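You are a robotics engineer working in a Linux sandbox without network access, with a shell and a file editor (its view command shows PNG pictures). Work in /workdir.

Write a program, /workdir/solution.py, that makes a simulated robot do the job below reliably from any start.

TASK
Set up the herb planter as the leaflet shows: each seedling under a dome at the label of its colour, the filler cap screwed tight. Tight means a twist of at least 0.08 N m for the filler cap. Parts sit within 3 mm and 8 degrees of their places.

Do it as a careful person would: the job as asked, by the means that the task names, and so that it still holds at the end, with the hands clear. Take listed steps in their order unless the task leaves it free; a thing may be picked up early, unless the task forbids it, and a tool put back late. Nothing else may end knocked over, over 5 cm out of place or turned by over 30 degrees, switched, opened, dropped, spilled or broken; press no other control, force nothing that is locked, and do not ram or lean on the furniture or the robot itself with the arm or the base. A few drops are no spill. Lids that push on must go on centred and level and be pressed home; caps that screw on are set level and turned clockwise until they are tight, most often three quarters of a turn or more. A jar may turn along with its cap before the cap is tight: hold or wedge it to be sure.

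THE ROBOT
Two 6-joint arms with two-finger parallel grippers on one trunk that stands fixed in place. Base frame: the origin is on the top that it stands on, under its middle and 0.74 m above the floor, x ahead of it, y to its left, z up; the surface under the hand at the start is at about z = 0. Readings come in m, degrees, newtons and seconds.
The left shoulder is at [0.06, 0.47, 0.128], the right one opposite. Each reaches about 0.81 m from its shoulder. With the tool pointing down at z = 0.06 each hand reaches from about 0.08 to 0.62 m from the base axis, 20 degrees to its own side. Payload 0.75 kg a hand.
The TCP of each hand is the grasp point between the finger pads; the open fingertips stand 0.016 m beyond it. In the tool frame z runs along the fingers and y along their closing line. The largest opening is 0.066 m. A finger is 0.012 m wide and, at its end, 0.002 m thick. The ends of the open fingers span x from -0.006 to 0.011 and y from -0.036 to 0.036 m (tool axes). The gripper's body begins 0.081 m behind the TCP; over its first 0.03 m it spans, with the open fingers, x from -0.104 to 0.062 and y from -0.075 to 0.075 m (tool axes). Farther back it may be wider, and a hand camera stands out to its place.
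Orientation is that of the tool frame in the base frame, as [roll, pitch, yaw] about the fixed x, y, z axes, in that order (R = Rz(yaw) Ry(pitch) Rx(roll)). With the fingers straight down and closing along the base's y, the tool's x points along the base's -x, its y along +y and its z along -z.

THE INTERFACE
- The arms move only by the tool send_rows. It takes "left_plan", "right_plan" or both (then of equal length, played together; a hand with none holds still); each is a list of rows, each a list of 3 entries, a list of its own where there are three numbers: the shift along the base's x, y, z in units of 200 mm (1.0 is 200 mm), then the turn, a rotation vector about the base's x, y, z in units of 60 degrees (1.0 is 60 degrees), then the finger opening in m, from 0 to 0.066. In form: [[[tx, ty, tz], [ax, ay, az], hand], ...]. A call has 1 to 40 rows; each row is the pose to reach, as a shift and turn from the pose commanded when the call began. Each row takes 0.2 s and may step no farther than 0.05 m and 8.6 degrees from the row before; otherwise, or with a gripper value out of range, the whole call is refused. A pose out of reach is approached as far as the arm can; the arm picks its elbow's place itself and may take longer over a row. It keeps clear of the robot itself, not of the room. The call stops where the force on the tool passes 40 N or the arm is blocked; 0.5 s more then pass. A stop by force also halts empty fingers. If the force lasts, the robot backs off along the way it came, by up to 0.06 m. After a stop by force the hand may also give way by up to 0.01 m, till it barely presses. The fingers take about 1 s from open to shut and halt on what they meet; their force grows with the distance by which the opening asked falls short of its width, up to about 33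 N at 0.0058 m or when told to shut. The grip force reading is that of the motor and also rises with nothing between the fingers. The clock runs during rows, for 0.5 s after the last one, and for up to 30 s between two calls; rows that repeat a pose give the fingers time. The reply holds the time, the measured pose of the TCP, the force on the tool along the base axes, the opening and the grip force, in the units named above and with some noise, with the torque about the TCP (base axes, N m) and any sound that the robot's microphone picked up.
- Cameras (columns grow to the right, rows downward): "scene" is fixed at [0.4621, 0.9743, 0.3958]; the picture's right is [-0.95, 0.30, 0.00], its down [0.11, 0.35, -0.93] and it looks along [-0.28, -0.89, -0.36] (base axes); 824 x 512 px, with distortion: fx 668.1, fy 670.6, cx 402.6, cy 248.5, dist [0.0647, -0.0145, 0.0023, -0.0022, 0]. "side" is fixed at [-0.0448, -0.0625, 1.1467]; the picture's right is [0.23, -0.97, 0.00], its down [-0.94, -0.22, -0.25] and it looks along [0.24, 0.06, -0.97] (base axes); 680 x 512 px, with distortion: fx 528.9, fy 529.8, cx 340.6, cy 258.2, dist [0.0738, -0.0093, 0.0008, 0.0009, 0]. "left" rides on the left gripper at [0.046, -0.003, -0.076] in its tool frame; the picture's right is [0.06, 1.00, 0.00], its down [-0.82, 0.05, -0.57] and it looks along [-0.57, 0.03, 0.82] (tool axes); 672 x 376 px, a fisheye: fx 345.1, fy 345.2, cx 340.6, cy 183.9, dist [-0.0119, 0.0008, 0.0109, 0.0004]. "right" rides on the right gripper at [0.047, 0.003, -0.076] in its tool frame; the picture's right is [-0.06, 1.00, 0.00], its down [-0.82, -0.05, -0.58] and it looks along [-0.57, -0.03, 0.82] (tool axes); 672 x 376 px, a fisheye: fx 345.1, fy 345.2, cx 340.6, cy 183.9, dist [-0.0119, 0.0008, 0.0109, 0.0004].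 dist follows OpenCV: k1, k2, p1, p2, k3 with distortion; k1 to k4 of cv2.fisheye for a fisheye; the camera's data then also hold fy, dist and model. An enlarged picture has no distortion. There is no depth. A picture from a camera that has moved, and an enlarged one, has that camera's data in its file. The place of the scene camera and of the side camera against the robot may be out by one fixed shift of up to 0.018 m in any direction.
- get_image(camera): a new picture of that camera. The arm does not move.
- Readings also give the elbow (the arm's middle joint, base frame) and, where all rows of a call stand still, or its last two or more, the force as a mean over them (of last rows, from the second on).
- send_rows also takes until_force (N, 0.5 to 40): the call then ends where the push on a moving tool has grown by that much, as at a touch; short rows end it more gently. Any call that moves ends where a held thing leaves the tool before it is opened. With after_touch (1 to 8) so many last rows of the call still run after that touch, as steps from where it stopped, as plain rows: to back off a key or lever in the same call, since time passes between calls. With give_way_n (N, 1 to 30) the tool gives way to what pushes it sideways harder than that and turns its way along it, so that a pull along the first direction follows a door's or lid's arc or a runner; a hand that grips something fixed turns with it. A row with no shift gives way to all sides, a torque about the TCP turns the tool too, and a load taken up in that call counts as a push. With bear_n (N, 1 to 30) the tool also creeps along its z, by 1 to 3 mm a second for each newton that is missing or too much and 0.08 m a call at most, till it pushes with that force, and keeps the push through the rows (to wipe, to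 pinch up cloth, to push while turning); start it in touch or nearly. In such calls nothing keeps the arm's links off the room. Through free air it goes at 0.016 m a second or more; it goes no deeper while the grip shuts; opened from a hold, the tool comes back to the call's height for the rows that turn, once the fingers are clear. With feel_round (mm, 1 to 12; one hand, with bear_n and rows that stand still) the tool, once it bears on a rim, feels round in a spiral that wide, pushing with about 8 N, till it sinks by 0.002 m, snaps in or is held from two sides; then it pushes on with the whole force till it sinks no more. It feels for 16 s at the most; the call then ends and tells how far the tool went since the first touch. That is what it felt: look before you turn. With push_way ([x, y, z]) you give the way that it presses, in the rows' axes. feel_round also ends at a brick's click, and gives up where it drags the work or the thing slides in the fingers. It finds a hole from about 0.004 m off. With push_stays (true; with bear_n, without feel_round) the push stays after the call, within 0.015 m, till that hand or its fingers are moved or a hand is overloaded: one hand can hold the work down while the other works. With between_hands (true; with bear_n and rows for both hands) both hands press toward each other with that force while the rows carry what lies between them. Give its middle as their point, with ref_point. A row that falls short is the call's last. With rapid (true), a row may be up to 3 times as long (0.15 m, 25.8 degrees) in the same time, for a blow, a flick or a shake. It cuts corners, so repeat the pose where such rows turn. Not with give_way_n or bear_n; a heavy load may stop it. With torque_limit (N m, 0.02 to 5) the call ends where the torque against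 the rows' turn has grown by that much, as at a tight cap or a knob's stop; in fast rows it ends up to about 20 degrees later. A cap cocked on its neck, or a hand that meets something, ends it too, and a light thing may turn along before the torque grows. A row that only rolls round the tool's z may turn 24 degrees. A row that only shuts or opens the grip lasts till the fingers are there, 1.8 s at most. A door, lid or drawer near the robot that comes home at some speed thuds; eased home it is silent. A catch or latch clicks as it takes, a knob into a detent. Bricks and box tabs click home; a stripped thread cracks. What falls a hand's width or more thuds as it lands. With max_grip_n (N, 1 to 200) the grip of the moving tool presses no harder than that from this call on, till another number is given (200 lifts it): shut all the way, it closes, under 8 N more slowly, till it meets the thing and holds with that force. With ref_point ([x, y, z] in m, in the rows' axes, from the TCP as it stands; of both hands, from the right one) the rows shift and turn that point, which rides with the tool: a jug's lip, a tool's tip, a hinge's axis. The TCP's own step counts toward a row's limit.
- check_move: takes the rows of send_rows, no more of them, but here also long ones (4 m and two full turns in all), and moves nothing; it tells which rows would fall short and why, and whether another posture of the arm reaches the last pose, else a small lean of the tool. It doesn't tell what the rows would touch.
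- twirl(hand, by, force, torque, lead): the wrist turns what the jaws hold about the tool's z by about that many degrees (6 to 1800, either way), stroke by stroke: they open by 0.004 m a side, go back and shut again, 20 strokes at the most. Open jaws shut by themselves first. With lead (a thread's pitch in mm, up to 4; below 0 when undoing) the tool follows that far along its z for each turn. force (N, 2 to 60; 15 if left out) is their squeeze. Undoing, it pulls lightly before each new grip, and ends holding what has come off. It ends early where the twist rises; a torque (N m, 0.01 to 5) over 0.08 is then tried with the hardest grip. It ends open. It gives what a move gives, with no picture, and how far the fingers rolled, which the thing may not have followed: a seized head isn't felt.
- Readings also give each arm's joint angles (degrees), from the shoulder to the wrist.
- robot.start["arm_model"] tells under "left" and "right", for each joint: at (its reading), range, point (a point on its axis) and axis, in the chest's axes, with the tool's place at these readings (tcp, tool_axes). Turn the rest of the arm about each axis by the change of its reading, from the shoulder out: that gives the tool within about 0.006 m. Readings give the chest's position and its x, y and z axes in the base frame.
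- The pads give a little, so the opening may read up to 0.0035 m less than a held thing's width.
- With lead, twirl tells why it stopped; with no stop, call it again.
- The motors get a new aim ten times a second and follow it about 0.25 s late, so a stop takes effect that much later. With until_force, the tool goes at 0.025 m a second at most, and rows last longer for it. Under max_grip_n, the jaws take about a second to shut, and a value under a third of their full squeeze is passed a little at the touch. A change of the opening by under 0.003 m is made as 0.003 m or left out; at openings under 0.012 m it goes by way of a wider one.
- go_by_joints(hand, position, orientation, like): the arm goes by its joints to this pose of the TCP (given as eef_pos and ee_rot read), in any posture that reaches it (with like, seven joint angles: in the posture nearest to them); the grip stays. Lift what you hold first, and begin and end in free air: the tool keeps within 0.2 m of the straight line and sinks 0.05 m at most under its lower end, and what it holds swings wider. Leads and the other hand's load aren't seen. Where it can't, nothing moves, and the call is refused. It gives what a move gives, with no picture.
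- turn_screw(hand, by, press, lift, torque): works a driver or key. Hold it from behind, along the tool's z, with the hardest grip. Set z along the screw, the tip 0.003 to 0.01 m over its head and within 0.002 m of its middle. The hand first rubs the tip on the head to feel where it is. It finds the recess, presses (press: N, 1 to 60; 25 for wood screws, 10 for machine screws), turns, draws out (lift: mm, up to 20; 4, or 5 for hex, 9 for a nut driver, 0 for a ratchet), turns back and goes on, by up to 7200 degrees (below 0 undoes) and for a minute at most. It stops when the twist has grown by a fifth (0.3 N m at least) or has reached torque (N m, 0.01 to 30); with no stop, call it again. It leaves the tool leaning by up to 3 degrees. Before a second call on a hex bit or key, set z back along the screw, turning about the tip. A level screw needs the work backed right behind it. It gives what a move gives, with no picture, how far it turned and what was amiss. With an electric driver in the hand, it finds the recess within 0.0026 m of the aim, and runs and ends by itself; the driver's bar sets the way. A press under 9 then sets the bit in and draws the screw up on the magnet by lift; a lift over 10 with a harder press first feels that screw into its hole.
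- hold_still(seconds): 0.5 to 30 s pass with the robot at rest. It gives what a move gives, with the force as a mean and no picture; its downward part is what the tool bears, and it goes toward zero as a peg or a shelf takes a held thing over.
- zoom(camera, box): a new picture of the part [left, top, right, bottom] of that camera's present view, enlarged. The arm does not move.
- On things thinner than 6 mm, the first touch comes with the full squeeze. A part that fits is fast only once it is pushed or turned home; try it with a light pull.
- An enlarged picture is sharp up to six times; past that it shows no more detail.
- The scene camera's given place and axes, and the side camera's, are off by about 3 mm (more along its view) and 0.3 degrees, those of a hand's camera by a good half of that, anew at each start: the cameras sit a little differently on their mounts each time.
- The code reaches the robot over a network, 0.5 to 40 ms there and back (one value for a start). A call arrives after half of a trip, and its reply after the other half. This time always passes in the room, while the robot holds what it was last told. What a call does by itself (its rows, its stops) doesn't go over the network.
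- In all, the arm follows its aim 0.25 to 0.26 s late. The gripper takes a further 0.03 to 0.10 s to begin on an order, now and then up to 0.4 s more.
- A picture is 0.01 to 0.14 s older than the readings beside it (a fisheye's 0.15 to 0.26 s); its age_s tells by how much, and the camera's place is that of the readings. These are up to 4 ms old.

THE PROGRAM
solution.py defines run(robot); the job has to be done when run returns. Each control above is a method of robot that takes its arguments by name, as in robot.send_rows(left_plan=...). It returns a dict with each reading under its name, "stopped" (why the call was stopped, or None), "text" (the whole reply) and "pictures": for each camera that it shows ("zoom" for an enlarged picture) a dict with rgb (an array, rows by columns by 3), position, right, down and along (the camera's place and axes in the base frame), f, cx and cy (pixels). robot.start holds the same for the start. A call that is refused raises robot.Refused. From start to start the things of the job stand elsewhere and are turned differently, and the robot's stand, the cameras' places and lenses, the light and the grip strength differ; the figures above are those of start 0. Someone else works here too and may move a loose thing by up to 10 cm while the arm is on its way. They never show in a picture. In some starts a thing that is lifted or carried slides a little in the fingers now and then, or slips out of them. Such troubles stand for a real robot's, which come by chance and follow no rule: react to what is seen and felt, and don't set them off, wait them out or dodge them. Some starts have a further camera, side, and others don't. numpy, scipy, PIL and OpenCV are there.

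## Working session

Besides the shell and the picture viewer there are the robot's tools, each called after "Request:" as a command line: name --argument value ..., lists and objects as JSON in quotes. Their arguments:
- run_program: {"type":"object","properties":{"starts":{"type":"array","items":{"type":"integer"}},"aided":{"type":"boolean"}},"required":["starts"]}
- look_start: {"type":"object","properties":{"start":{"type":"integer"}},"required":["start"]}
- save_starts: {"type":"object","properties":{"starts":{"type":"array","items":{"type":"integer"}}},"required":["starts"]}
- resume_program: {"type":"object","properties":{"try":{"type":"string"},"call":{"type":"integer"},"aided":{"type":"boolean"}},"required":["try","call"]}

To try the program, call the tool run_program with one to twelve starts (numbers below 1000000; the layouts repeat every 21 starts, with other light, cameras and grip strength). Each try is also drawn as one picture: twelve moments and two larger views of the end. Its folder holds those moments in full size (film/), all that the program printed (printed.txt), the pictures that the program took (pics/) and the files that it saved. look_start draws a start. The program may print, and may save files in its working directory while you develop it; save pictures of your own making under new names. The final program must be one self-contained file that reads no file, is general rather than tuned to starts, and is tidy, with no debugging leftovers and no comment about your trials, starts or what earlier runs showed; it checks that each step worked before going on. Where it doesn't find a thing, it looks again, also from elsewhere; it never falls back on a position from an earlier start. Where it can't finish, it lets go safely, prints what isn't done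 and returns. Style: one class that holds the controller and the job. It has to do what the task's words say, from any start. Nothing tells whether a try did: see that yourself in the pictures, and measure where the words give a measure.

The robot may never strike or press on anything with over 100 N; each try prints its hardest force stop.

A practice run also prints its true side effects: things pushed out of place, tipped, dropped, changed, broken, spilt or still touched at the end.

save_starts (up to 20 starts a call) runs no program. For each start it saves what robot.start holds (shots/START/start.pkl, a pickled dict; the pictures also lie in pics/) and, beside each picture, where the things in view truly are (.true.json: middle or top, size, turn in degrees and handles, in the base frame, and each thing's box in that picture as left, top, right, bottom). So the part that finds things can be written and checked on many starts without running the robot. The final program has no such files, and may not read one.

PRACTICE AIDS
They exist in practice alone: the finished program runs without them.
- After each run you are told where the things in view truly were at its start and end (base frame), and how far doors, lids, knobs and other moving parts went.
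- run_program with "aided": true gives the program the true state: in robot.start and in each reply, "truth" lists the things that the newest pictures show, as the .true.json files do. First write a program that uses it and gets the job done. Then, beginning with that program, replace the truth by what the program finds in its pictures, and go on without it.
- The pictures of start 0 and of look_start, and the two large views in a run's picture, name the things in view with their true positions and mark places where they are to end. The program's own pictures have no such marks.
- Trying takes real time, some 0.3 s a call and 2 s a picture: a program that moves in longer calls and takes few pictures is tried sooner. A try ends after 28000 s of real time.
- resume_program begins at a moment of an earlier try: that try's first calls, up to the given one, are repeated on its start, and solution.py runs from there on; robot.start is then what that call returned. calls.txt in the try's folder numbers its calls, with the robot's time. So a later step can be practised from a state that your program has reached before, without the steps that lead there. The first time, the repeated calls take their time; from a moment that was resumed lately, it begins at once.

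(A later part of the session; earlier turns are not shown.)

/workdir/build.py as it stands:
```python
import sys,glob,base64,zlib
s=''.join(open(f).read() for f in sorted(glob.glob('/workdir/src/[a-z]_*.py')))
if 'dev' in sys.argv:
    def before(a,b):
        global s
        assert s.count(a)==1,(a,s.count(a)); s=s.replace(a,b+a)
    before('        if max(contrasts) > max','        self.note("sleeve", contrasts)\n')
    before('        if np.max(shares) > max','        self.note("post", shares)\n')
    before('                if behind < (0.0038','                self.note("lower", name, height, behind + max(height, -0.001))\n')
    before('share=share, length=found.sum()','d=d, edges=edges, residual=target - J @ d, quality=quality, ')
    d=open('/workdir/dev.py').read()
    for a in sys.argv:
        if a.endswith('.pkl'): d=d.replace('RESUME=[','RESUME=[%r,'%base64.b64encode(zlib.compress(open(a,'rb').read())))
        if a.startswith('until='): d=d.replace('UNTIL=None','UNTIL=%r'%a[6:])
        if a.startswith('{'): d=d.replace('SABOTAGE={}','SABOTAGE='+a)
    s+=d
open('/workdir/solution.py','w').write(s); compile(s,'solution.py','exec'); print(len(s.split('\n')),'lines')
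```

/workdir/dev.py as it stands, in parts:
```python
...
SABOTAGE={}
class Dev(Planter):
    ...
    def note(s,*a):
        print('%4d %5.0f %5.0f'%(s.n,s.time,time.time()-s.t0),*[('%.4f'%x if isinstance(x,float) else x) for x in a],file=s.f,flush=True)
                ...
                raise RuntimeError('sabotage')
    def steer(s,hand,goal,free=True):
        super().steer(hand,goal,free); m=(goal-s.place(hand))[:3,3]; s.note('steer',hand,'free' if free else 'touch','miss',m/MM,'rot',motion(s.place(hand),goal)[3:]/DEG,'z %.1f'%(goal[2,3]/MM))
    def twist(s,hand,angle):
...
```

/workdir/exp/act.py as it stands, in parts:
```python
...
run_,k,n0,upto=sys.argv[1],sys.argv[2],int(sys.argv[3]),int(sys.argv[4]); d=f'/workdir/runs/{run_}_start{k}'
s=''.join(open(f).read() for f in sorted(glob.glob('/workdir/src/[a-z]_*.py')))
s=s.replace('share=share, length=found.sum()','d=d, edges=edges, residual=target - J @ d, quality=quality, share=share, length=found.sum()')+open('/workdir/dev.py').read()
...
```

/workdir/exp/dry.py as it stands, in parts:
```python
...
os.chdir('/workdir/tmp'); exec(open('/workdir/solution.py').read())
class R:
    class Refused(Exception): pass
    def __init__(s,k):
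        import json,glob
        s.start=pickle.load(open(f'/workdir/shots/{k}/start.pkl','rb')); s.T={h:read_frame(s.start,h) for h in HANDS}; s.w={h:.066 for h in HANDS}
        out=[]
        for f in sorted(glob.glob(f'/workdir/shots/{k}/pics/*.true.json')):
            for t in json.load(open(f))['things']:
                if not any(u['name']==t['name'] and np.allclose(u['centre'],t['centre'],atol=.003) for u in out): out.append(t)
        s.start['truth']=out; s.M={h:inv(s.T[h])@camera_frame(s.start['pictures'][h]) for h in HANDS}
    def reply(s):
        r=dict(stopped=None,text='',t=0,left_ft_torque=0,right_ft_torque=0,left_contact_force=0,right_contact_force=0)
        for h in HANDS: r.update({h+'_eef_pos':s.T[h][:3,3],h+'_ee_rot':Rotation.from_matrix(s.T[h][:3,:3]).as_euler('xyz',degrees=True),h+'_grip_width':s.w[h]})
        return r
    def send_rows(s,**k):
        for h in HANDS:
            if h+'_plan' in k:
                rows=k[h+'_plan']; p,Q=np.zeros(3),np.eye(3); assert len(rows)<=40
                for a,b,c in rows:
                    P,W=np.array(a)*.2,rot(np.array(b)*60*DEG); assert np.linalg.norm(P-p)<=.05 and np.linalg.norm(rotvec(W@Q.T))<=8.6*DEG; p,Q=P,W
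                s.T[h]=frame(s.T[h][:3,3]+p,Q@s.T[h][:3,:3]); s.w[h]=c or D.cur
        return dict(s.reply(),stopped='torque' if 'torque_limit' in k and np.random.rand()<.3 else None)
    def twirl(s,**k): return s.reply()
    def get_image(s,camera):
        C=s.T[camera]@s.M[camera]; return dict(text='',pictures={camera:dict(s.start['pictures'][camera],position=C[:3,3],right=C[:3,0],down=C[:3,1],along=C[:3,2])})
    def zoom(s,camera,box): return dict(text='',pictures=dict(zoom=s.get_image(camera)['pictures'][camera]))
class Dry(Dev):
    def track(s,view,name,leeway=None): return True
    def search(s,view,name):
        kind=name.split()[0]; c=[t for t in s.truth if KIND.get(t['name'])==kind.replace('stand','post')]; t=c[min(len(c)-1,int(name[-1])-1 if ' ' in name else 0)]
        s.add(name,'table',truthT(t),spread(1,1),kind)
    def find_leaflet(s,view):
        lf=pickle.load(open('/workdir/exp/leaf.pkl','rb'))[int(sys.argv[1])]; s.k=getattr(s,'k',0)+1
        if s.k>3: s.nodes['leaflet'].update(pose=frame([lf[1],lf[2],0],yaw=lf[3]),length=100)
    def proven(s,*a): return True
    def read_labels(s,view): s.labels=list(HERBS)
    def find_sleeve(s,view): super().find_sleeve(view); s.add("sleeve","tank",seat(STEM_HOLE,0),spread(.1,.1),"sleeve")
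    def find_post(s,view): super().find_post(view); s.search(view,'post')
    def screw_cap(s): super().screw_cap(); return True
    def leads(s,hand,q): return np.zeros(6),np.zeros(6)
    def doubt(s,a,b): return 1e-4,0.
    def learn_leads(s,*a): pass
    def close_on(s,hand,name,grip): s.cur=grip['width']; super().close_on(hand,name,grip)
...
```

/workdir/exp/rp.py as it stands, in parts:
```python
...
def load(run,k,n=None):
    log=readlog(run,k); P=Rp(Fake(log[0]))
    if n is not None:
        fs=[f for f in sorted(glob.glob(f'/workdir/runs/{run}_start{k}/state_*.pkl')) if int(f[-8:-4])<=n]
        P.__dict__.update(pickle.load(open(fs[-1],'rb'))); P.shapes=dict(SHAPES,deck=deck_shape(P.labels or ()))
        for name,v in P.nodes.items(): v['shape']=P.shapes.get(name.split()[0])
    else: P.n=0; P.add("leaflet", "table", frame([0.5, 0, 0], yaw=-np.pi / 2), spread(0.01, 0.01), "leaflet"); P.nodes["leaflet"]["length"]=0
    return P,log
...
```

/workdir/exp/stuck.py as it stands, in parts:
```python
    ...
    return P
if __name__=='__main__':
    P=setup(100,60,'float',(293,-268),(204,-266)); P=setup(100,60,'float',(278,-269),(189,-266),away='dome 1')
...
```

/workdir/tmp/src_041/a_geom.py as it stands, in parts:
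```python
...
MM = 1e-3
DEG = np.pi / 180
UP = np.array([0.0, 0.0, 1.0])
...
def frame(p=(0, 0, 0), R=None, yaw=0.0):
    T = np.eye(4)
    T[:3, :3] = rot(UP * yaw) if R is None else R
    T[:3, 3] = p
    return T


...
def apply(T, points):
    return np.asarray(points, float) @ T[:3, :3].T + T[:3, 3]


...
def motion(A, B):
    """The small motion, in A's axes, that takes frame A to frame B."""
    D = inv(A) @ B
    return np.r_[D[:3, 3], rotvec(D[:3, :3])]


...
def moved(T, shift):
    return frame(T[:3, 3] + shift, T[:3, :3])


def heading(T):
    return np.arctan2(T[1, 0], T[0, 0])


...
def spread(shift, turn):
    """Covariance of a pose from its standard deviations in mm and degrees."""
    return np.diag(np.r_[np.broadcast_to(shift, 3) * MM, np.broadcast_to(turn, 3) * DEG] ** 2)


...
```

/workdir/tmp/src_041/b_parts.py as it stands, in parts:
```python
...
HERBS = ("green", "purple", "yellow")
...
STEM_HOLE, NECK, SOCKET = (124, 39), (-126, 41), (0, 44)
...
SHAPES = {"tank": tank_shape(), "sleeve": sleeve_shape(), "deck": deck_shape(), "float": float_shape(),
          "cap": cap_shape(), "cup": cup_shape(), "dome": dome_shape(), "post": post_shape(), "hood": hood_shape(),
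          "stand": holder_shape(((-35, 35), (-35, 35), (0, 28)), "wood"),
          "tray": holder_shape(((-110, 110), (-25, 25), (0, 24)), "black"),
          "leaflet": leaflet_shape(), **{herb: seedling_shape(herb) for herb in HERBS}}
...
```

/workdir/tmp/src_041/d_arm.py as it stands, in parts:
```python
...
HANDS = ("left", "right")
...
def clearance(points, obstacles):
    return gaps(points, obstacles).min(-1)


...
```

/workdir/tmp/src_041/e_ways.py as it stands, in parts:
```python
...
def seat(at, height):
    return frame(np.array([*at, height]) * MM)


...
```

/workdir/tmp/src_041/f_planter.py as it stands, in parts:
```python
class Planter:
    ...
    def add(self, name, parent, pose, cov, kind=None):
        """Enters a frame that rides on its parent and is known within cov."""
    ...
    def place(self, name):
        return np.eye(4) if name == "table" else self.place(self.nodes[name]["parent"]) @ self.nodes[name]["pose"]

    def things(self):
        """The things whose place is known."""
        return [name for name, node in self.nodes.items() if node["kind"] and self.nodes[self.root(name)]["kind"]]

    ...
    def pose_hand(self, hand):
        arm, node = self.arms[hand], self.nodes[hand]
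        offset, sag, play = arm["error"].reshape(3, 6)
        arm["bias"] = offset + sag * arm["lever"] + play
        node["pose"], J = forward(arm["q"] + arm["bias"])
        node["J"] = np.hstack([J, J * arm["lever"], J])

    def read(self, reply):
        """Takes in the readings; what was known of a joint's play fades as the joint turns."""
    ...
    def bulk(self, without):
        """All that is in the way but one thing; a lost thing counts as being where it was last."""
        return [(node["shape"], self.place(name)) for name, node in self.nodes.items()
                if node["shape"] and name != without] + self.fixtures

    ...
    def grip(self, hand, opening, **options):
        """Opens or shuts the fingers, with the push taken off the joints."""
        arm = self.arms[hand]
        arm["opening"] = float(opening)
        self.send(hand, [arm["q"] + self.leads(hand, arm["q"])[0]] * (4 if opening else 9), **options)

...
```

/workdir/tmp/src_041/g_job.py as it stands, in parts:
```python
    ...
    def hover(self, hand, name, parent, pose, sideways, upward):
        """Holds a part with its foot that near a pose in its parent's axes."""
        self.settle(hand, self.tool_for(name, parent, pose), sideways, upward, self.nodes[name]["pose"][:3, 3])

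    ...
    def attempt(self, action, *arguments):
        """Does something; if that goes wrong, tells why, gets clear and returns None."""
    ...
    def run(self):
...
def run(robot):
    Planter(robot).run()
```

```bash
cd /workdir && cat > exp/fuzz.py <<'EOF'
# fuzz.py SEED0 SEED1 : the whole job with a perfect robot and stubbed vision on made-up layouts
import sys,os,pickle,time,collections
os.environ['OMP_NUM_THREADS']=os.environ['OPENBLAS_NUM_THREADS']='1'
import glob
exec(''.join(open(f).read() for f in sorted(glob.glob('/workdir/src/[a-z]_*.py'))))
cv2.setNumThreads(1)
src=open('/workdir/exp/dry.py').read(); exec(src[src.index('class R:'):src.index('class Dry')])
LEAF=pickle.load(open('/workdir/exp/leaf.pkl','rb')); LEAF=list(LEAF.values()) if isinstance(LEAF,dict) else LEAF
class Fuzz(Planter):
    log=None
    def track(s,view,name,leeway=None): return True
    def review(s,view,apart=()): return {'tank':True}
    def look(s,hand,*a,**k): return dict(hand=hand)
    def leads(s,hand,q): return np.zeros(6),np.zeros(6)
    def learn_leads(s,*a): pass
    def doubt(s,a,b):
        s.k=getattr(s,'k',0)+1; return (2e-3 if b in('deck','hood') and s.k%3==1 else 1e-4),s.rng.uniform(0,6.3)
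    def bring_over(s,*a): s.k=0; super().bring_over(*a)
    def close_on(s,hand,name,grip): s.cur=grip['width']; super().close_on(hand,name,grip)
    def twist(s,hand,angle):
        s.log.append('stroke %d'%(angle/DEG)); s.turned=getattr(s,'turned',0)+angle; return True
    def cap_is_down(s): return s.turned>550*DEG
    def tell(s,t): s.log.append('!'+str(t))
    def plan(s,name,goal):
        w=super().plan(name,goal)
        if w['spot'] is not None or w['cost']>2: s.log.append('%s %s%.1f'%(name,'relay ' if w['spot'] is not None else '',w['cost']))
        return w
    def look_for(s,name,tries): s.nodes[name]['kind']=name.split()[0]
    def survey(s):
        r=s.rng; U=r.uniform; s.labels=list(HERBS)
        for a in s.arms.values(): a['error'][:6]=r.standard_normal(6)*np.array([1,1,1,2.5,2.5,2.5])*DEG
        for h in HANDS: s.pose_hand(h)
        def put(name,x,y,yaw,gap=0.025,side=None):
            kind=name.split()[0]
            for _ in range(3000):
                T=frame([U(*x),U(*y),0],yaw=yaw()*DEG)
                if kind=='hood': T=T@frame([0,.0295,0])
                pts=apply(T,SHAPES[kind]['points']); mid=apply(T,SHAPES[kind]['middle'])
                if side and not .135<np.hypot(mid[0]-.06,mid[1]-.47*side)<(.62 if kind=='hood' else .59): continue
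                if clearance(pts,s.bulk(name))>gap: return s.add(name,'table',T,spread(.5,.2),kind)
            raise KeyError(name)
        anyyaw=lambda:U(-180,180)
        put('tank',(.165,.295),(-.12,.10),lambda:r.choice([-90,90],p=[.6,.4])+np.clip(r.normal(0,10),-22,22),0.01)
        put('deck',(.38,.46),(-.17,.09),lambda:r.choice([-90,90],p=[.7,.3])+U(-10,10),0.015)
        d=s.place('deck')[:3,3]
        put('leaflet',(d[0]+.075,min(d[0]+.14,.565)),(d[1]-.06,d[1]+.06),lambda:-90+U(-4,4),0.01); s.nodes['leaflet']['length']=100
        s.add('sleeve','tank',seat(STEM_HOLE,0),spread(.1,.1),'sleeve')
        put('tray',(.30,.39),(.21,.40),lambda:-90+U(-7,7))
        put('hood',(.42,.64),(.2,.5),lambda:r.choice([-90,90,U(-180,180)])+U(-10,10),side=1)
        put('stand',(.28,.52),(-.53,-.24),lambda:U(-130,-50),side=-1)
        s.add('post','stand',frame([0,0,.004]),spread(.3,.2),'post')
        for k,h in enumerate(HERBS):
            if r.random()<.55: s.add(h,'table',s.place('tray')@frame([(75,-75,0)[k]*MM,0,.004]),spread(.5,.2),h)
            else: put(h,(.07,.48),(.04,.56),anyyaw,side=1)
        for k in '123': put('cup '+k,(.05,.47),(.04,.56),anyyaw,side=1); put('dome '+k,(.04,.46),(-.61,-.12),anyyaw,side=-1)
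        put('float',(.07,.53),(-.47,-.06),anyyaw,side=-1); put('cap',(.17,.51),(-.4,-.12),anyyaw,side=-1)
        s.first={n:s.place(n) for n in s.things()}; s.floor=0.0
        for h in HANDS: s.attempt(s.park,h)
def make(seed):
    global D
    for k in range(20):
        D=Fuzz(R(seed%20)); D.rng=np.random.default_rng(seed*100+k); D.log=[]
        try: D.survey(); D.survey=lambda:None; return D
        except KeyError: pass
if __name__=='__main__':
    for seed in range(int(sys.argv[1]),int(sys.argv[2])):
        D=make(seed); t=time.time(); T=D.place('tank'); print(seed,'tank %.3f %.3f %.0f'%(*T[:2,3],heading(T)/DEG),end=' ')
        D.run(); print('    %.0fs'%(time.time()-t),' | '.join(f'{k} x{n}' if n>1 else k for k,n in collections.Counter(D.log).items()),flush=True)
EOF
(timeout 500 python3 exp/fuzz.py 0 3 > tmp/f0.txt 2>&1 &) ; timeout 500 python3 exp/fuzz.py 3 6 > tmp/f1.txt 2>&1; sleep 5; cat tmp/f0.txt tmp/f1.txt | cut -c1-400
```

```text
0 tank 0.276 -0.113 83 The planter is set up.
    19s stroke 310 x2 | cup 1 relay 1.5 | green relay 1.5 | hood relay 1.8
1 tank 0.247 0.008 -87 The planter is set up.
    14s cap 2.0 | stroke 310 x2
2 tank 0.171 0.080 -109 The planter is set up.
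    21s cap relay 2.4 | stroke 310 x2 | dome 1 2.4
3 tank 0.283 0.084 -83 The planter is set up.
    25s cap relay 2.3 | stroke 310 x2 | dome 1 relay 1.5 | post relay 2.1
4 tank 0.169 -0.115 -75 The planter is set up.
    26s stroke 310 x2 | yellow relay 1.5 | hood relay 2.1
5 tank 0.237 -0.004 -97 The planter is set up.
    16s stroke 310 x2
```

```bash
cd /workdir && (python3 exp/fuzz.py 6 76 > tmp/f0.txt 2>&1 &) ; python3 exp/fuzz.py 76 146 > tmp/f1.txt 2>&1; sleep 60; echo finished
```

```text
Still running in the background as job /tmp/bash_jobs.1000/c4df4b2f5e30 (pid 18957).
```

```bash
cd /workdir; cat tmp/f0.txt tmp/f1.txt | grep -c "set up"; cat tmp/f0.txt tmp/f1.txt | grep -B1 -E '!|Traceback|Error' | cut -c1-420; cat tmp/f0.txt tmp/f1.txt | grep -A1 "Not done" | cut -c1-300
```

```text
137
```

```bash
cd /workdir && sleep 45; cat tmp/f0.txt tmp/f1.txt | grep -c "set up"; cat tmp/f0.txt tmp/f1.txt | grep -c tank; cat tmp/f0.txt tmp/f1.txt | grep -E '^ ' | tr '|' '\n' | sed 's/^ *[0-9]*s//; s/^ *//' | awk '/stroke/{print "stroke",$2; next} {c=$NF; if($NF ~ /^x/) c=$(NF-1); if (c+0>3) print}' | sort | uniq -c | sort -rn | head -30
```

```text
138
138
     82 stroke 310
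     39 troke 310 x2 
     17 troke 310 x2
      1 hood relay 4.0
      1 hood relay 3.2
      1 hood 3.6
      1 hood 3.4
      1 hood 3.3
      1 deck relay 3.8 
      1 deck relay 3.7 
      1 deck relay 3.4 
      1 deck relay 3.2 
      1 deck 3.4 
      1 deck 3.3 
```

```bash
cd /workdir && python3 - <<'EOF'
s=open('dev.py').read()
a="    def steer(s,hand,goal,free=True):\n"
b='''    def hover(s,hand,name,parent,pose,*a):
        rng=s.rng; kind='seed' if name in HERBS else name.split()[0]
        if parent!='table' and name not in s.spoilt and a[0]==3*MM and rng.random()<SABOTAGE.get('late',{}).get(kind,0):
            s.spoilt.append(name); stage=rng.integers(3)
            if stage: super().hover(hand,name,parent,moved(pose,np.r_[rng.standard_normal(2)*(4 if stage==1 else 1.5),rng.uniform(2,25)]*MM),*a)
            s.note('SABOTAGE',name,'late',motion(s.place(parent)@s.nodes[name]['ends'][-1][1],s.place(name))[:3]/MM)
            s.grip(hand,s.nodes[name]['grip']['opening']); s.arms[hand]['opening']=0.
            s.steer(hand,moved(s.place(hand),UP*0.02),free=False)
            raise RuntimeError('sabotage')
        super().hover(hand,name,parent,pose,*a)
'''
assert s.count(a)==1
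open('dev.py','w').write(s.replace(a,b+a))
EOF
python3 build.py dev '{"late":{"float":0.2,"cap":0.2,"cup":0.12,"seed":0.3,"dome":0.15,"post":0.15,"hood":0.1}}'
```

```text
2341 lines
```

Request:
run_program --starts '[201,202,203,204,205,206,207,208,209,210]' --aided true

```text
start 201: the program ran to its end; ended at 1356 s after 523 calls; force stops 0; side effects: none; picture: runs/045_start201/film.png
truly, at the start (base frame, m): planter tank middle [0.232, -0.067, 0.035], turned 93.0 degrees; level float middle [0.328, -0.253, 0.045], turned 31.0 degrees; planter deck middle [0.402, -0.055, 0.021], turned 90.0 degrees; planting cup middle [0.054, 0.187, 0.024], turned 149.0 degrees; basil seedling middle [0.376, 0.176, 0.044], turned -90.0 degrees; seedling dome middle [0.219, -0.286, 0.035], turned -27.0 degrees; planting cup middle [0.075, 0.087, 0.024], turned 28.0 degrees; shiso seedling middle [0.169, 0.361, 0.04], turned -115.0 degrees; seedling dome middle [0.317, -0.331, 0.035], turned -155.0 degrees; planting cup middle [0.153, 0.219, 0.024], turned 69.0 degrees; chive seedling middle [0.376, 0.251, 0.044], turned -20.0 degrees; seedling dome middle [0.236, -0.434, 0.035], turned 168.0 degrees; lamp post middle [0.38, -0.491, 0.084], turned -106.0 degrees; lamp hood middle [0.633, 0.259, 0.015], turned -96.0 degrees; filler cap middle [0.449, -0.391, 0.008], turned 89.0 degrees; planter leaflet middle [0.621, -0.145, 0.133], turned -95.0 degrees
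truly, at the end (base frame, m): planter tank middle [0.232, -0.066, 0.035], turned 93.0 degrees; level float middle [0.188, 0.056, 0.053], turned -146.0 degrees; planter deck middle [0.232, -0.067, 0.085], turned 93.0 degrees; planting cup middle [0.248, -0.152, 0.066], turned -12.0 degrees; basil seedling middle [0.249, -0.153, 0.086], turned 18.0 degrees; seedling dome middle [0.245, -0.067, 0.116], turned -9.0 degrees; planting cup middle [0.24, 0.018, 0.066], turned 46.0 degrees; shiso seedling middle [0.244, -0.067, 0.086], turned 8.0 degrees; seedling dome middle [0.249, -0.152, 0.116], turned -122.0 degrees; planting cup middle [0.244, -0.067, 0.066], turned -73.0 degrees; chive seedling middle [0.242, 0.017, 0.086], turned -48.0 degrees; seedling dome middle [0.24, 0.019, 0.116], turned 20.0 degrees; lamp post middle [0.19, -0.069, 0.159], turned -87.0 degrees; lamp hood middle [0.221, -0.067, 0.228], turned 93.0 degrees; filler cap middle [0.197, -0.195, 0.086], turned -13.0 degrees; post holder middle [0.38, -0.491, 0.014], turned -106.0 degrees
the fingers met something at the cup 1
the green is not where it was
sabotage
The planter is set up.
calls 523 real 1225

start 202: the program ran to its end; ended at 3180 s after 769 calls; force stops 0; side effects: none; picture: runs/045_start202/film.png
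truly, at the start (base frame, m): planter tank middle [0.277, -0.091, 0.035], turned -93.0 degrees; level float middle [0.296, -0.46, 0.045], turned -129.0 degrees; planter deck middle [0.442, -0.09, 0.021], turned -91.0 degrees; planting cup middle [0.1, 0.27, 0.024], turned 133.0 degrees; basil seedling middle [0.161, 0.079, 0.04], turned -26.0 degrees; seedling dome middle [0.169, -0.337, 0.035], turned -101.0 degrees; planting cup middle [0.262, 0.186, 0.024], turned -74.0 degrees; shiso seedling middle [0.125, 0.168, 0.04], turned 165.0 degrees; seedling dome middle [0.267, -0.344, 0.035], turned 122.0 degrees; planting cup middle [0.391, 0.414, 0.024], turned 94.0 degrees; chive seedling middle [0.381, 0.217, 0.044], turned -16.0 degrees; seedling dome middle [0.195, -0.578, 0.035], turned 143.0 degrees; lamp post middle [0.415, -0.447, 0.084], turned -63.0 degrees; lamp hood middle [0.57, 0.249, 0.015], turned -2.0 degrees; filler cap middle [0.453, -0.359, 0.008], turned -141.0 degrees; seedling holder middle [0.381, 0.217, 0.012], turned -86.0 degrees
truly, at the end (base frame, m): planter tank middle [0.277, -0.091, 0.035], turned -93.0 degrees; level float middle [0.309, -0.217, 0.053], turned -52.0 degrees; planter deck middle [0.278, -0.09, 0.085], turned -93.0 degrees; planting cup middle [0.261, -0.174, 0.066], turned -157.0 degrees; basil seedling middle [0.27, -0.005, 0.086], turned -16.0 degrees; seedling dome middle [0.263, -0.089, 0.115], turned -108.0 degrees; planting cup middle [0.264, -0.089, 0.066], turned 102.0 degrees; shiso seedling middle [0.262, -0.09, 0.085], turned 10.0 degrees; seedling dome middle [0.271, -0.005, 0.116], turned -62.0 degrees; planting cup middle [0.271, -0.005, 0.066], turned 43.0 degrees; chive seedling middle [0.262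, -0.172, 0.086], turned -7.0 degrees; seedling dome middle [0.261, -0.175, 0.116], turned -131.0 degrees; lamp post middle [0.323, -0.093, 0.159], turned -93.0 degrees; lamp hood middle [0.274, -0.077, 0.146], turned -105.0 degrees; filler cap middle [0.326, 0.033, 0.086], turned -161.0 degrees; post holder middle [0.414, -0.447, 0.014], turned -63.0 degrees
sabotage
the hood cannot be found
the dome 2 is not where it was
the hood cannot be found
the dome 2 is not where it was
the dome 2 cannot be found
The planter is set up.
calls 769 real 3049

start 203: the program ran to its end; ended at 1397 s after 527 calls; force stops 0; side effects: none; picture: runs/045_start203/film.png
truly, at the start (base frame, m): planter tank middle [0.27, -0.086, 0.035], turned -90.0 degrees; level float middle [0.078, -0.311, 0.045], turned -124.0 degrees; planter deck middle [0.429, -0.093, 0.021], turned -87.0 degrees; planting cup middle [0.145, 0.079, 0.024], turned -175.0 degrees; basil seedling middle [0.317, 0.117, 0.04], turned 145.0 degrees; seedling dome middle [0.055, -0.157, 0.035], turned 145.0 degrees; planting cup middle [0.138, 0.197, 0.024], turned 130.0 degrees; shiso seedling middle [0.342, 0.334, 0.044], turned -49.0 degrees; seedling dome middle [0.273, -0.301, 0.035], turned 76.0 degrees; planting cup middle [0.194, 0.371, 0.024], turned 146.0 degrees; chive seedling middle [0.246, 0.216, 0.04], turned 173.0 degrees; seedling dome middle [0.283, -0.475, 0.035], turned 15.0 degrees; lamp post middle [0.456, -0.442, 0.084], turned -103.0 degrees; lamp hood middle [0.544, 0.302, 0.015], turned 36.0 degrees; filler cap middle [0.351, -0.286, 0.008], turned -41.0 degrees; seedling holder middle [0.35, 0.259, 0.012], turned -84.0 degrees
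truly, at the end (base frame, m): planter tank middle [0.27, -0.086, 0.035], turned -90.0 degrees; level float middle [0.309, -0.21, 0.053], turned -168.0 degrees; planter deck middle [0.269, -0.085, 0.085], turned -90.0 degrees; planting cup middle [0.259, -0.17, 0.066], turned 16.0 degrees; basil seedling middle [0.257, -0.001, 0.086], turned 131.0 degrees; seedling dome middle [0.259, -0.087, 0.116], turned 116.0 degrees; planting cup middle [0.258, -0.086, 0.066], turned 75.0 degrees; shiso seedling middle [0.259, -0.087, 0.086], turned 118.0 degrees; seedling dome middle [0.257, 0.0, 0.116], turned -119.0 degrees; planting cup middle [0.257, -0.001, 0.066], turned 173.0 degrees; chive seedling middle [0.259, -0.172, 0.086], turned -39.0 degrees; seedling dome middle [0.259, -0.17, 0.116], turned 76.0 degrees; lamp post middle [0.312, -0.085, 0.159], turned 90.0 degrees; lamp hood middle [0.28, -0.085, 0.228], turned -90.0 degrees; filler cap middle [0.31, 0.041, 0.086], turned -11.0 degrees; post holder middle [0.456, -0.442, 0.014], turned -103.0 degrees
sabotage
the cup 2 is not where it was
the left arm was stopped: stopped in row 7 (left hand): the held thing left the tool; the commanded pose is now the measured one
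The planter is set up.
calls 527 real 1205

start 204: the program ran to its end; ended at 1305 s after 510 calls; force stops 0; side effects: none; picture: runs/045_start204/film.png
truly, at the start (base frame, m): planter tank middle [0.265, 0.044, 0.035], turned 94.0 degrees; level float middle [0.207, -0.4, 0.045], turned 167.0 degrees; planter deck middle [0.449, -0.016, 0.021], turned -96.0 degrees; planting cup middle [0.267, 0.405, 0.024], turned -52.0 degrees; basil seedling middle [0.357, 0.272, 0.044], turned -90.0 degrees; seedling dome middle [0.151, -0.198, 0.035], turned -109.0 degrees; planting cup middle [0.375, 0.537, 0.024], turned 121.0 degrees; shiso seedling middle [0.358, 0.422, 0.044], turned -55.0 degrees; seedling dome middle [0.257, -0.31, 0.035], turned -80.0 degrees; planting cup middle [0.081, 0.301, 0.024], turned -155.0 degrees; chive seedling middle [0.262, 0.321, 0.04], turned 174.0 degrees; seedling dome middle [0.453, -0.367, 0.035], turned 1.0 degrees; lamp post middle [0.498, -0.254, 0.084], turned -89.0 degrees; lamp hood middle [0.463, 0.323, 0.015], turned -101.0 degrees; filler cap middle [0.326, -0.158, 0.008], turned 177.0 degrees; seedling holder middle [0.358, 0.347, 0.012], turned -90.0 degrees
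truly, at the end (base frame, m): planter tank middle [0.265, 0.044, 0.035], turned 94.0 degrees; level float middle [0.219, 0.164, 0.053], turned 65.0 degrees; planter deck middle [0.266, 0.044, 0.085], turned 94.0 degrees; planting cup middle [0.278, 0.044, 0.066], turned -78.0 degrees; basil seedling middle [0.284, -0.041, 0.086], turned 78.0 degrees; seedling dome middle [0.278, 0.045, 0.116], turned 89.0 degrees; planting cup middle [0.284, -0.04, 0.066], turned -115.0 degrees; shiso seedling middle [0.279, 0.043, 0.086], turned -97.0 degrees; seedling dome middle [0.284, -0.041, 0.116], turned -46.0 degrees; planting cup middle [0.273, 0.13, 0.066], turned -122.0 degrees; chive seedling middle [0.272, 0.129, 0.086], turned 166.0 degrees; seedling dome middle [0.273, 0.13, 0.116], turned -100.0 degrees; lamp post middle [0.224, 0.042, 0.159], turned -86.0 degrees; lamp hood middle [0.255, 0.044, 0.227], turned 94.0 degrees; filler cap middle [0.233, -0.084, 0.086], turned -14.0 degrees; seedling holder middle [0.358, 0.347, 0.012], turned -90.0 degrees
sabotage
The planter is set up.
calls 510 real 1123

start 205: the program ran to its end; ended at 1376 s after 514 calls; force stops 0; side effects: none; picture: runs/045_start205/film.png
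truly, at the start (base frame, m): planter tank middle [0.226, -0.092, 0.035], turned -99.0 degrees; level float middle [0.38, -0.319, 0.045], turned -91.0 degrees; planter deck middle [0.404, -0.066, 0.021], turned -91.0 degrees; planting cup middle [0.077, 0.139, 0.024], turned -36.0 degrees; basil seedling middle [0.363, 0.161, 0.044], turned -92.0 degrees; seedling dome middle [0.219, -0.303, 0.035], turned -90.0 degrees; planting cup middle [0.271, 0.159, 0.024], turned -7.0 degrees; shiso seedling middle [0.184, 0.286, 0.04], turned -133.0 degrees; seedling dome middle [0.299, -0.395, 0.035], turned -91.0 degrees; planting cup middle [0.208, 0.388, 0.024], turned -83.0 degrees; chive seedling middle [0.365, 0.236, 0.044], turned -22.0 degrees; seedling dome middle [0.217, -0.438, 0.035], turned 70.0 degrees; lamp post middle [0.416, -0.468, 0.084], turned -102.0 degrees; lamp hood middle [0.515, 0.259, 0.015], turned -90.0 degrees; filler cap middle [0.435, -0.343, 0.008], turned -133.0 degrees; seedling holder middle [0.365, 0.236, 0.012], turned -92.0 degrees
truly, at the end (base frame, m): planter tank middle [0.226, -0.093, 0.035], turned -99.0 degrees; level float middle [0.245, -0.222, 0.053], turned -71.0 degrees; planter deck middle [0.227, -0.094, 0.085], turned -99.0 degrees; planting cup middle [0.215, -0.092, 0.066], turned 180.0 degrees; basil seedling middle [0.227, -0.008, 0.086], turned -119.0 degrees; seedling dome middle [0.228, -0.008, 0.116], turned -64.0 degrees; planting cup middle [0.201, -0.176, 0.066], turned -72.0 degrees; shiso seedling middle [0.217, -0.093, 0.086], turned 51.0 degrees; seedling dome middle [0.202, -0.176, 0.116], turned -40.0 degrees; planting cup middle [0.228, -0.008, 0.066], turned -120.0 degrees; chive seedling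 middle [0.202, -0.175, 0.086], turned -99.0 degrees; seedling dome middle [0.216, -0.091, 0.116], turned 120.0 degrees; lamp post middle [0.268, -0.1, 0.159], turned -99.0 degrees; lamp hood middle [0.237, -0.095, 0.228], turned -99.0 degrees; filler cap middle [0.287, 0.024, 0.086], turned -123.0 degrees; post holder middle [0.416, -0.468, 0.014], turned -102.0 degrees
sabotage
The planter is set up.
calls 514 real 1210

start 206: the program ran to its end; ended at 1357 s after 511 calls; force stops 0; side effects: none; picture: runs/045_start206/film.png
truly, at the start (base frame, m): planter tank middle [0.22, 0.012, 0.035], turned -104.0 degrees; level float middle [0.439, -0.321, 0.045], turned 82.0 degrees; planter deck middle [0.414, -0.058, 0.021], turned 95.0 degrees; planting cup middle [0.246, 0.225, 0.024], turned -74.0 degrees; basil seedling middle [0.36, 0.249, 0.044], turned -90.0 degrees; seedling dome middle [0.283, -0.231, 0.035], turned -91.0 degrees; planting cup middle [0.153, 0.23, 0.024], turned 154.0 degrees; shiso seedling middle [0.302, 0.476, 0.04], turned 12.0 degrees; seedling dome middle [0.215, -0.31, 0.035], turned -174.0 degrees; planting cup middle [0.209, 0.405, 0.024], turned 3.0 degrees; chive seedling middle [0.279, 0.319, 0.04], turned 136.0 degrees; seedling dome middle [0.281, -0.48, 0.035], turned 112.0 degrees; lamp post middle [0.376, -0.42, 0.084], turned -91.0 degrees; lamp hood middle [0.459, 0.379, 0.015], turned 89.0 degrees; filler cap middle [0.367, -0.266, 0.008], turned -57.0 degrees; seedling holder middle [0.36, 0.324, 0.012], turned -90.0 degrees
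truly, at the end (base frame, m): planter tank middle [0.221, 0.011, 0.035], turned -105.0 degrees; level float middle [0.227, -0.118, 0.053], turned 128.0 degrees; planter deck middle [0.22, 0.01, 0.085], turned -105.0 degrees; planting cup middle [0.209, 0.013, 0.066], turned -59.0 degrees; basil seedling middle [0.232, 0.094, 0.086], turned -120.0 degrees; seedling dome middle [0.209, 0.014, 0.116], turned 150.0 degrees; planting cup middle [0.187, -0.068, 0.066], turned -58.0 degrees; shiso seedling middle [0.21, 0.013, 0.086], turned -60.0 degrees; seedling dome middle [0.231, 0.096, 0.116], turned 51.0 degrees; planting cup middle [0.231, 0.095, 0.066], turned -42.0 degrees; chive seedling middle [0.189, -0.067, 0.086], turned -119.0 degrees; seedling dome middle [0.187, -0.068, 0.116], turned -173.0 degrees; lamp post middle [0.261, 0.0, 0.159], turned -105.0 degrees; lamp hood middle [0.231, 0.008, 0.227], turned -105.0 degrees; filler cap middle [0.293, 0.121, 0.086], turned 4.0 degrees; post holder middle [0.375, -0.42, 0.014], turned -91.0 degrees
sabotage
The planter is set up.
calls 511 real 1159

start 207: the program ran to its end; ended at 1635 s after 551 calls; force stops 0; side effects: none; picture: runs/045_start207/film.png
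truly, at the start (base frame, m): planter tank middle [0.23, -0.057, 0.035], turned 87.0 degrees; level float middle [0.366, -0.37, 0.045], turned 85.0 degrees; planter deck middle [0.429, -0.061, 0.021], turned -93.0 degrees; planting cup middle [0.07, 0.181, 0.024], turned 74.0 degrees; basil seedling middle [0.361, 0.17, 0.044], turned -90.0 degrees; seedling dome middle [0.067, -0.264, 0.035], turned -23.0 degrees; planting cup middle [0.205, 0.15, 0.024], turned -89.0 degrees; shiso seedling middle [0.27, 0.307, 0.04], turned -101.0 degrees; seedling dome middle [0.237, -0.428, 0.035], turned -16.0 degrees; planting cup middle [0.346, 0.423, 0.024], turned -145.0 degrees; chive seedling middle [0.361, 0.245, 0.044], turned -20.0 degrees; seedling dome middle [0.199, -0.601, 0.035], turned 67.0 degrees; lamp post middle [0.385, -0.469, 0.084], turned -67.0 degrees; lamp hood middle [0.459, 0.265, 0.015], turned -90.0 degrees; filler cap middle [0.18, -0.253, 0.008], turned -22.0 degrees; seedling holder middle [0.361, 0.245, 0.012], turned -90.0 degrees
truly, at the end (base frame, m): planter tank middle [0.23, -0.057, 0.035], turned 87.0 degrees; level float middle [0.199, 0.069, 0.053], turned -99.0 degrees; planter deck middle [0.23, -0.058, 0.085], turned 86.0 degrees; planting cup middle [0.248, 0.025, 0.066], turned 101.0 degrees; basil seedling middle [0.235, -0.142, 0.086], turned 9.0 degrees; seedling dome middle [0.249, 0.025, 0.116], turned 107.0 degrees; planting cup middle [0.243, -0.059, 0.066], turned 118.0 degrees; shiso seedling middle [0.242, -0.058, 0.086], turned 14.0 degrees; seedling dome middle [0.243, -0.059, 0.116], turned 40.0 degrees; planting cup middle [0.237, -0.143, 0.066], turned -58.0 degrees; chive seedling middle [0.248, 0.024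, 0.086], turned -53.0 degrees; seedling dome middle [0.237, -0.144, 0.116], turned 34.0 degrees; lamp post middle [0.186, -0.055, 0.159], turned 88.0 degrees; lamp hood middle [0.219, -0.04, 0.146], turned 88.0 degrees; filler cap middle [0.182, -0.181, 0.086], turned 175.0 degrees; post holder middle [0.385, -0.469, 0.014], turned -67.0 degrees
sabotage
the hood cannot be found
The planter is set up.
calls 551 real 1471

start 208: the program ran to its end; ended at 1527 s after 566 calls; force stops 0; side effects: none; picture: runs/045_start208/film.png
truly, at the start (base frame, m): planter tank middle [0.231, -0.072, 0.035], turned -86.0 degrees; level float middle [0.275, -0.259, 0.045], turned -52.0 degrees; planter deck middle [0.423, -0.078, 0.021], turned -85.0 degrees; planting cup middle [0.169, 0.157, 0.024], turned 124.0 degrees; basil seedling middle [0.263, 0.141, 0.04], turned -91.0 degrees; seedling dome middle [0.079, -0.265, 0.035], turned 8.0 degrees; planting cup middle [0.308, 0.384, 0.024], turned 107.0 degrees; shiso seedling middle [0.36, 0.299, 0.044], turned -55.0 degrees; seedling dome middle [0.251, -0.33, 0.035], turned 10.0 degrees; planting cup middle [0.23, 0.254, 0.024], turned -137.0 degrees; chive seedling middle [0.36, 0.224, 0.044], turned -20.0 degrees; seedling dome middle [0.282, -0.438, 0.035], turned -135.0 degrees; lamp post middle [0.481, -0.451, 0.084], turned -123.0 degrees; lamp hood middle [0.522, 0.287, 0.015], turned -132.0 degrees; filler cap middle [0.48, -0.279, 0.008], turned 77.0 degrees; seedling holder middle [0.36, 0.224, 0.012], turned -90.0 degrees
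truly, at the end (base frame, m): planter tank middle [0.231, -0.072, 0.035], turned -86.0 degrees; level float middle [0.279, -0.192, 0.053], turned -48.0 degrees; planter deck middle [0.231, -0.071, 0.085], turned -86.0 degrees; planting cup middle [0.225, -0.158, 0.066], turned -41.0 degrees; basil seedling middle [0.213, 0.013, 0.086], turned -102.0 degrees; seedling dome middle [0.218, -0.07, 0.116], turned -15.0 degrees; planting cup middle [0.219, -0.071, 0.066], turned -101.0 degrees; shiso seedling middle [0.219, -0.07, 0.086], turned 50.0 degrees; seedling dome middle [0.214, 0.013, 0.116], turned -167.0 degrees; planting cup middle [0.213, 0.013, 0.066], turned -163.0 degrees; chive seedling middle [0.225, -0.159, 0.086], turned 60.0 degrees; seedling dome middle [0.225, -0.159, 0.116], turned -93.0 degrees; lamp post middle [0.203, -0.113, 0.084], turned -80.0 degrees; lamp hood middle [0.522, 0.287, 0.015], turned -132.0 degrees; filler cap middle [0.262, 0.058, 0.086], turned 125.0 degrees; post holder middle [0.482, -0.452, 0.014], turned -123.0 degrees
the deck is not where it was
sabotage
the left arm was stopped: stopped in row 8 (left hand): the held thing left the tool; the commanded pose is now the measured one
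sabotage
the post is not where it was
the post cannot be found
The planter is set up.
calls 566 real 1334

start 209: the program ran to its end; ended at 1358 s after 527 calls; force stops 0; side effects: none; picture: runs/045_start209/film.png
truly, at the start (base frame, m): planter tank middle [0.28, 0.009, 0.035], turned -90.0 degrees; level float middle [0.2, -0.373, 0.045], turned 33.0 degrees; planter deck middle [0.442, 0.016, 0.021], turned -84.0 degrees; planting cup middle [0.118, 0.221, 0.024], turned 16.0 degrees; basil seedling middle [0.325, 0.262, 0.044], turned -88.0 degrees; seedling dome middle [0.352, -0.217, 0.035], turned 135.0 degrees; planting cup middle [0.285, 0.507, 0.024], turned -116.0 degrees; shiso seedling middle [0.074, 0.323, 0.04], turned 156.0 degrees; seedling dome middle [0.152, -0.267, 0.035], turned -124.0 degrees; planting cup middle [0.222, 0.326, 0.024], turned 23.0 degrees; chive seedling middle [0.322, 0.337, 0.044], turned -18.0 degrees; seedling dome middle [0.312, -0.43, 0.035], turned -117.0 degrees; lamp post middle [0.351, -0.325, 0.084], turned -73.0 degrees; lamp hood middle [0.451, 0.396, 0.015], turned -77.0 degrees; filler cap middle [0.504, -0.184, 0.008], turned -87.0 degrees; seedling holder middle [0.322, 0.337, 0.012], turned -88.0 degrees
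truly, at the end (base frame, m): planter tank middle [0.28, 0.009, 0.035], turned -90.0 degrees; level float middle [0.32, -0.114, 0.053], turned 63.0 degrees; planter deck middle [0.279, 0.009, 0.085], turned -90.0 degrees; planting cup middle [0.268, 0.008, 0.066], turned 121.0 degrees; basil seedling middle [0.267, 0.092, 0.086], turned -104.0 degrees; seedling dome middle [0.266, 0.093, 0.116], turned 1.0 degrees; planting cup middle [0.268, -0.076, 0.066], turned -25.0 degrees; shiso seedling middle [0.268, 0.008, 0.086], turned -84.0 degrees; seedling dome middle [0.268, 0.009, 0.116], turned 26.0 degrees; planting cup middle [0.266, 0.093, 0.066], turned 8.0 degrees; chive seedling middle [0.268, -0.076, 0.086], turned 104.0 degrees; seedling dome middle [0.269, -0.076, 0.116], turned -72.0 degrees; lamp post middle [0.321, 0.009, 0.159], turned 90.0 degrees; lamp hood middle [0.29, 0.009, 0.228], turned -90.0 degrees; filler cap middle [0.32, 0.135, 0.086], turned 138.0 degrees; seedling holder middle [0.322, 0.337, 0.012], turned -88.0 degrees
the cup 2 is not where it was
The planter is set up.
calls 527 real 1168

start 210: the program ran to its end; ended at 1517 s after 569 calls; force stops 0; side effects: none; picture: runs/045_start210/film.png
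truly, at the start (base frame, m): planter tank middle [0.218, 0.074, 0.035], turned -94.0 degrees; level float middle [0.525, -0.233, 0.045], turned 39.0 degrees; planter deck middle [0.384, 0.065, 0.021], turned -91.0 degrees; planting cup middle [0.071, 0.277, 0.024], turned -131.0 degrees; basil seedling middle [0.31, 0.299, 0.044], turned -90.0 degrees; seedling dome middle [0.275, -0.158, 0.035], turned -106.0 degrees; planting cup middle [0.178, 0.311, 0.024], turned 155.0 degrees; shiso seedling middle [0.328, 0.536, 0.04], turned -144.0 degrees; seedling dome middle [0.171, -0.136, 0.035], turned -81.0 degrees; planting cup middle [0.217, 0.411, 0.024], turned 12.0 degrees; chive seedling middle [0.31, 0.45, 0.044], turned -136.0 degrees; seedling dome middle [0.051, -0.32, 0.035], turned -74.0 degrees; lamp post middle [0.289, -0.376, 0.084], turned -126.0 degrees; lamp hood middle [0.423, 0.374, 0.015], turned -91.0 degrees; filler cap middle [0.367, -0.197, 0.008], turned -136.0 degrees; post holder middle [0.289, -0.376, 0.014], turned -126.0 degrees
truly, at the end (base frame, m): planter tank middle [0.218, 0.074, 0.035], turned -94.0 degrees; level float middle [0.249, -0.053, 0.053], turned -148.0 degrees; planter deck middle [0.218, 0.073, 0.085], turned -94.0 degrees; planting cup middle [0.2, -0.011, 0.066], turned -118.0 degrees; basil seedling middle [0.213, 0.158, 0.086], turned -123.0 degrees; seedling dome middle [0.199, -0.011, 0.116], turned -95.0 degrees; planting cup middle [0.213, 0.158, 0.066], turned 133.0 degrees; shiso seedling middle [0.205, 0.073, 0.086], turned 138.0 degrees; seedling dome middle [0.213, 0.158, 0.116], turned 96.0 degrees; planting cup middle [0.206, 0.074, 0.066], turned -7.0 degrees; chive seedling middle [0.201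, -0.011, 0.086], turned 151.0 degrees; seedling dome middle [0.205, 0.074, 0.116], turned 118.0 degrees; lamp post middle [0.26, 0.07, 0.159], turned 86.0 degrees; lamp hood middle [0.228, 0.072, 0.227], turned -94.0 degrees; filler cap middle [0.267, 0.196, 0.086], turned -17.0 degrees; post holder middle [0.289, -0.376, 0.014], turned -127.0 degrees
sabotage
the float is not where it was
sabotage
The planter is set up.
calls 569 real 1334
```

```bash
cd /workdir; W=330 python3 exp/ev.py 045 | sed 's/MISSING \[[^]]*\]//'; echo; for f in runs/0[1-4]*/dev.txt; do grep -B3 "DROPPED [a-z]* *[0-9]* *\[" $f | grep -q "left the tool" && grep -A2 "TROUBLE.*left the tool" $f | grep "DROPPED" | grep -v " to " | sed "s|^|$(echo $f | cut -d/ -f2) |" | awk '{$3="";$4="";print}'; done | cut -c1-90
```

```text
== 201 44  | 99 WIGGLE deck 0.9000 | 189 !fingers met something at cup 1 | 260 !green lost | 277 SABOTAGE green late [-0 -0 32] | 280 DROPPED green [251 -151 99] | 293 FOUND fallen green [248 -153 46] err [-0 -1 -0] tilt 0.8/0
== 202 44  | 54 FOUND dome 3 [186 -580 0] err [-8 -2 -0] tilt 0.0/0 | 79 FOUND hood [580 280 -0] err [9 2 -0] tilt 0.0/0 | 94 SABOTAGE float late [-1 0 78] | 97 DROPPED float [305 -218 105] | 110 FOUND fallen float [303 -221 9] err [-5 -4 0] tilt 0.2/0 | 388 SABOTAGE yellow late [-1 1 30] | 3
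== 203 44  | 56 FOUND dome 3 [285 -472 -0] err [2 2 -0] tilt 0.0/0 | 67 FOUND cup 3 [141 79 -0] err [-3 0 -0] tilt 0.0/0 | 219 SABOTAGE cup 1 late [-0 1 50] | 222 DROPPED cup 1 [255 2 113] | 231 FOUND fallen cup 1 [255 1 43] err [-1 1 1] tilt 0.2/0 | 233 !cup 2 lost | 455 !left row 7 (left h
== 204 45  | 62 FOUND dome 3 [453 -368 -0] err [0 -1 -0] tilt 0.0/0 | 350 SABOTAGE yellow late [-0 3 23] | 353 DROPPED yellow [268 126 90] | 363 FOUND fallen yellow [272 128 47] err [0 -1 0] tilt 1.0/0
== 205 45  | 98 WIGGLE deck 0.9000 | 117 SABOTAGE cap late [-0 0 31] | 120 DROPPED cap [296 24 135] | 132 FOUND fallen cap [295 23 82] err [8 -2 -0] tilt 1.7/0 | 197 SABOTAGE cup 1 late [-2 1 39] | 200 DROPPED cup 1 [238 -7 102] | 212 FOUND fallen cup 1 [235 -9 43] err [7 -1 1] tilt 0.3/0 | 267 SABOTAGE green 
== 206 45  | 55 FOUND dome 3 [288 -479 0] err [7 0 -0] tilt 0.0/0 | 87 FOUND purple [303 477 0] err [1 1 0] tilt 0.0/0 | 312 SABOTAGE purple late [-1 -6 30] | 315 DROPPED purple [208 16 96] | 324 FOUND fallen purple [214 13 46] err [4 0 0] tilt 0.6/0 | 366 WIGGLE yellow 0.9000 | 367 WIGGLE 
== 207 45  | 121 SABOTAGE cap late [1 0 30] | 124 DROPPED cap [182 -181 134] | 133 FOUND fallen cap [181 -184 83] err [0 -2 0] tilt 1.3/0 | 265 SABOTAGE green late [-3 -3 31] | 268 DROPPED green [240 -150 100] | 279 FOUND fallen green [236 -145 46] err [0 -2 0] tilt 0.5/0 | 316 SABOTAGE purple late [-0 0 57] |
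== 208 44  | 65 FOUND cup 3 [167 160 -0] err [-1 3 -0] tilt 0.0/0 | 93 !deck lost | 266 SABOTAGE cup 3 late [6 -3 35] | 269 DROPPED cup 3 [220 -161 95] | 278 FOUND fallen cup 3 [221 -155 42] err [-2 1 0] tilt 0.3/0 | 352 !left row 8 (left hand): held thing left tool | 353 DROPPED yellow [358 225 59] |
== 209 45  | 85 FOUND cup 3 [281 507 -0] err [-3 0 -0] tilt 0.0/0 | 276 !cup 2 lost | 278 FOUND cup 2 [39 245 -0] err [-6 -0 -0] tilt 0.0/0
== 210 44  | 66 SABOTAGE float late [2 -4 56] | 69 DROPPED float [250 -51 85] | 78 !float lost | 86 FOUND fallen float [251 -53 29] err [4 1 0] tilt 31.4/31 | 181 SABOTAGE cap late [-2 -0 16] | 184 DROPPED cap [270 202 119] | 193 FOUND fallen cap [270 198 83] err [3 1 0] tilt 1.1/0 | 257 SABOTAGE cup 1 late [2

015_start43 370   DROPPED dome 1 [ 243.65 59.48 200.83]
015_start46 215   DROPPED cup 3 [ 179.95 107.02 141.71]
015_start49 86   DROPPED deck [ 434.63 -152.94 122.60]
015_start49 242   DROPPED cup 3 [ 186.31 -188.19 91.92]
015_start58 521   DROPPED hood [ 552.47 265.38 44.87]
016_start64 416   DROPPED hood [ 542.94 476.99 44.28]
016_start69 317   DROPPED purple [ 423.55 544.30 163.12]
016_start75 171   DROPPED cup 1 [ 55.03 171.99 213.34]
016_start75 412   DROPPED post [ 377.51 -491.96 49.41]
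017_start87 431   DROPPED hood [ 138.35 45.53 143.52]
017_start88 327   DROPPED cap [ 499.08 -390.88 7.64]
017_start89 85   DROPPED deck [408.64 -28.73 49.94]
022_start105 103   DROPPED float [330.79 -55.30 184.31]
022_start95 271   DROPPED cup 1 [ 195.29 280.30 45.76]
022_start96 221   DROPPED cup 1 [ 185.53 167.15 79.25]
022_start96 488   DROPPED hood [ 653.20 251.63 43.45]
033_start114 434   DROPPED hood [ 465.25 303.81 106.28]
034_start118 368   DROPPED yellow [ 383.78 210.26 62.63]
034_start122 265   DROPPED cup 2 [ 229.65 19.37 46.02]
036_start132 132   DROPPED deck [ 392.88 61.96 159.78]
036_start132 323   DROPPED cup 3 [285.09 -38.55 132.80]
036_start137 228   DROPPED cup 1 [ 198.97 278.01 48.05]
036_start137 310   DROPPED green [ 294.97 237.96 54.80]
036_start137 372   DROPPED yellow [ 377.42 316.43 42.37]
036_start137 521   DROPPED hood [ 517.79 373.36 41.29]
037_start143 294   DROPPED green [ 232.60 92.62 186.80]
037_start144 384   DROPPED dome 2 [ 296.78 -170.71 198.27]
037_start146 125   DROPPED deck [ 436.79 14.88 52.90]
037_start147 266   DROPPED cup 3 [ 72.46 279.03 50.38]
037_start148 267   DROPPED cup 1 [ 303.12 548.52 49.95]
037_start150 238   DROPPED cup 3 [ 266.54 -146.58 126.16]
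039_start156 356   DROPPED dome 2 [246.32 -92.30 181.32]
039_start159 278   DROPPED cup 1 [ 53.64 168.71 181.57]
039_start161 236   DROPPED cup 2 [ 129.19 195.92 49.63]
039_start162 234   DROPPED cup 1 [ 376.42 534.97 104.22]
041_start169 247   DROPPED cup 2 [ 175.92 298.28 50.40]
041_start175 242   DROPPED cup 3 [ 466.91 45.49 52.32]
044_start193 240   DROPPED cup 3 [ 169.33 82.12 133.24]
045_start203 456   DROPPED hood [ 519.80 332.20 43.84]
045_start208 353   DROPPED yellow [ 358.40 225.30 59.66]
```

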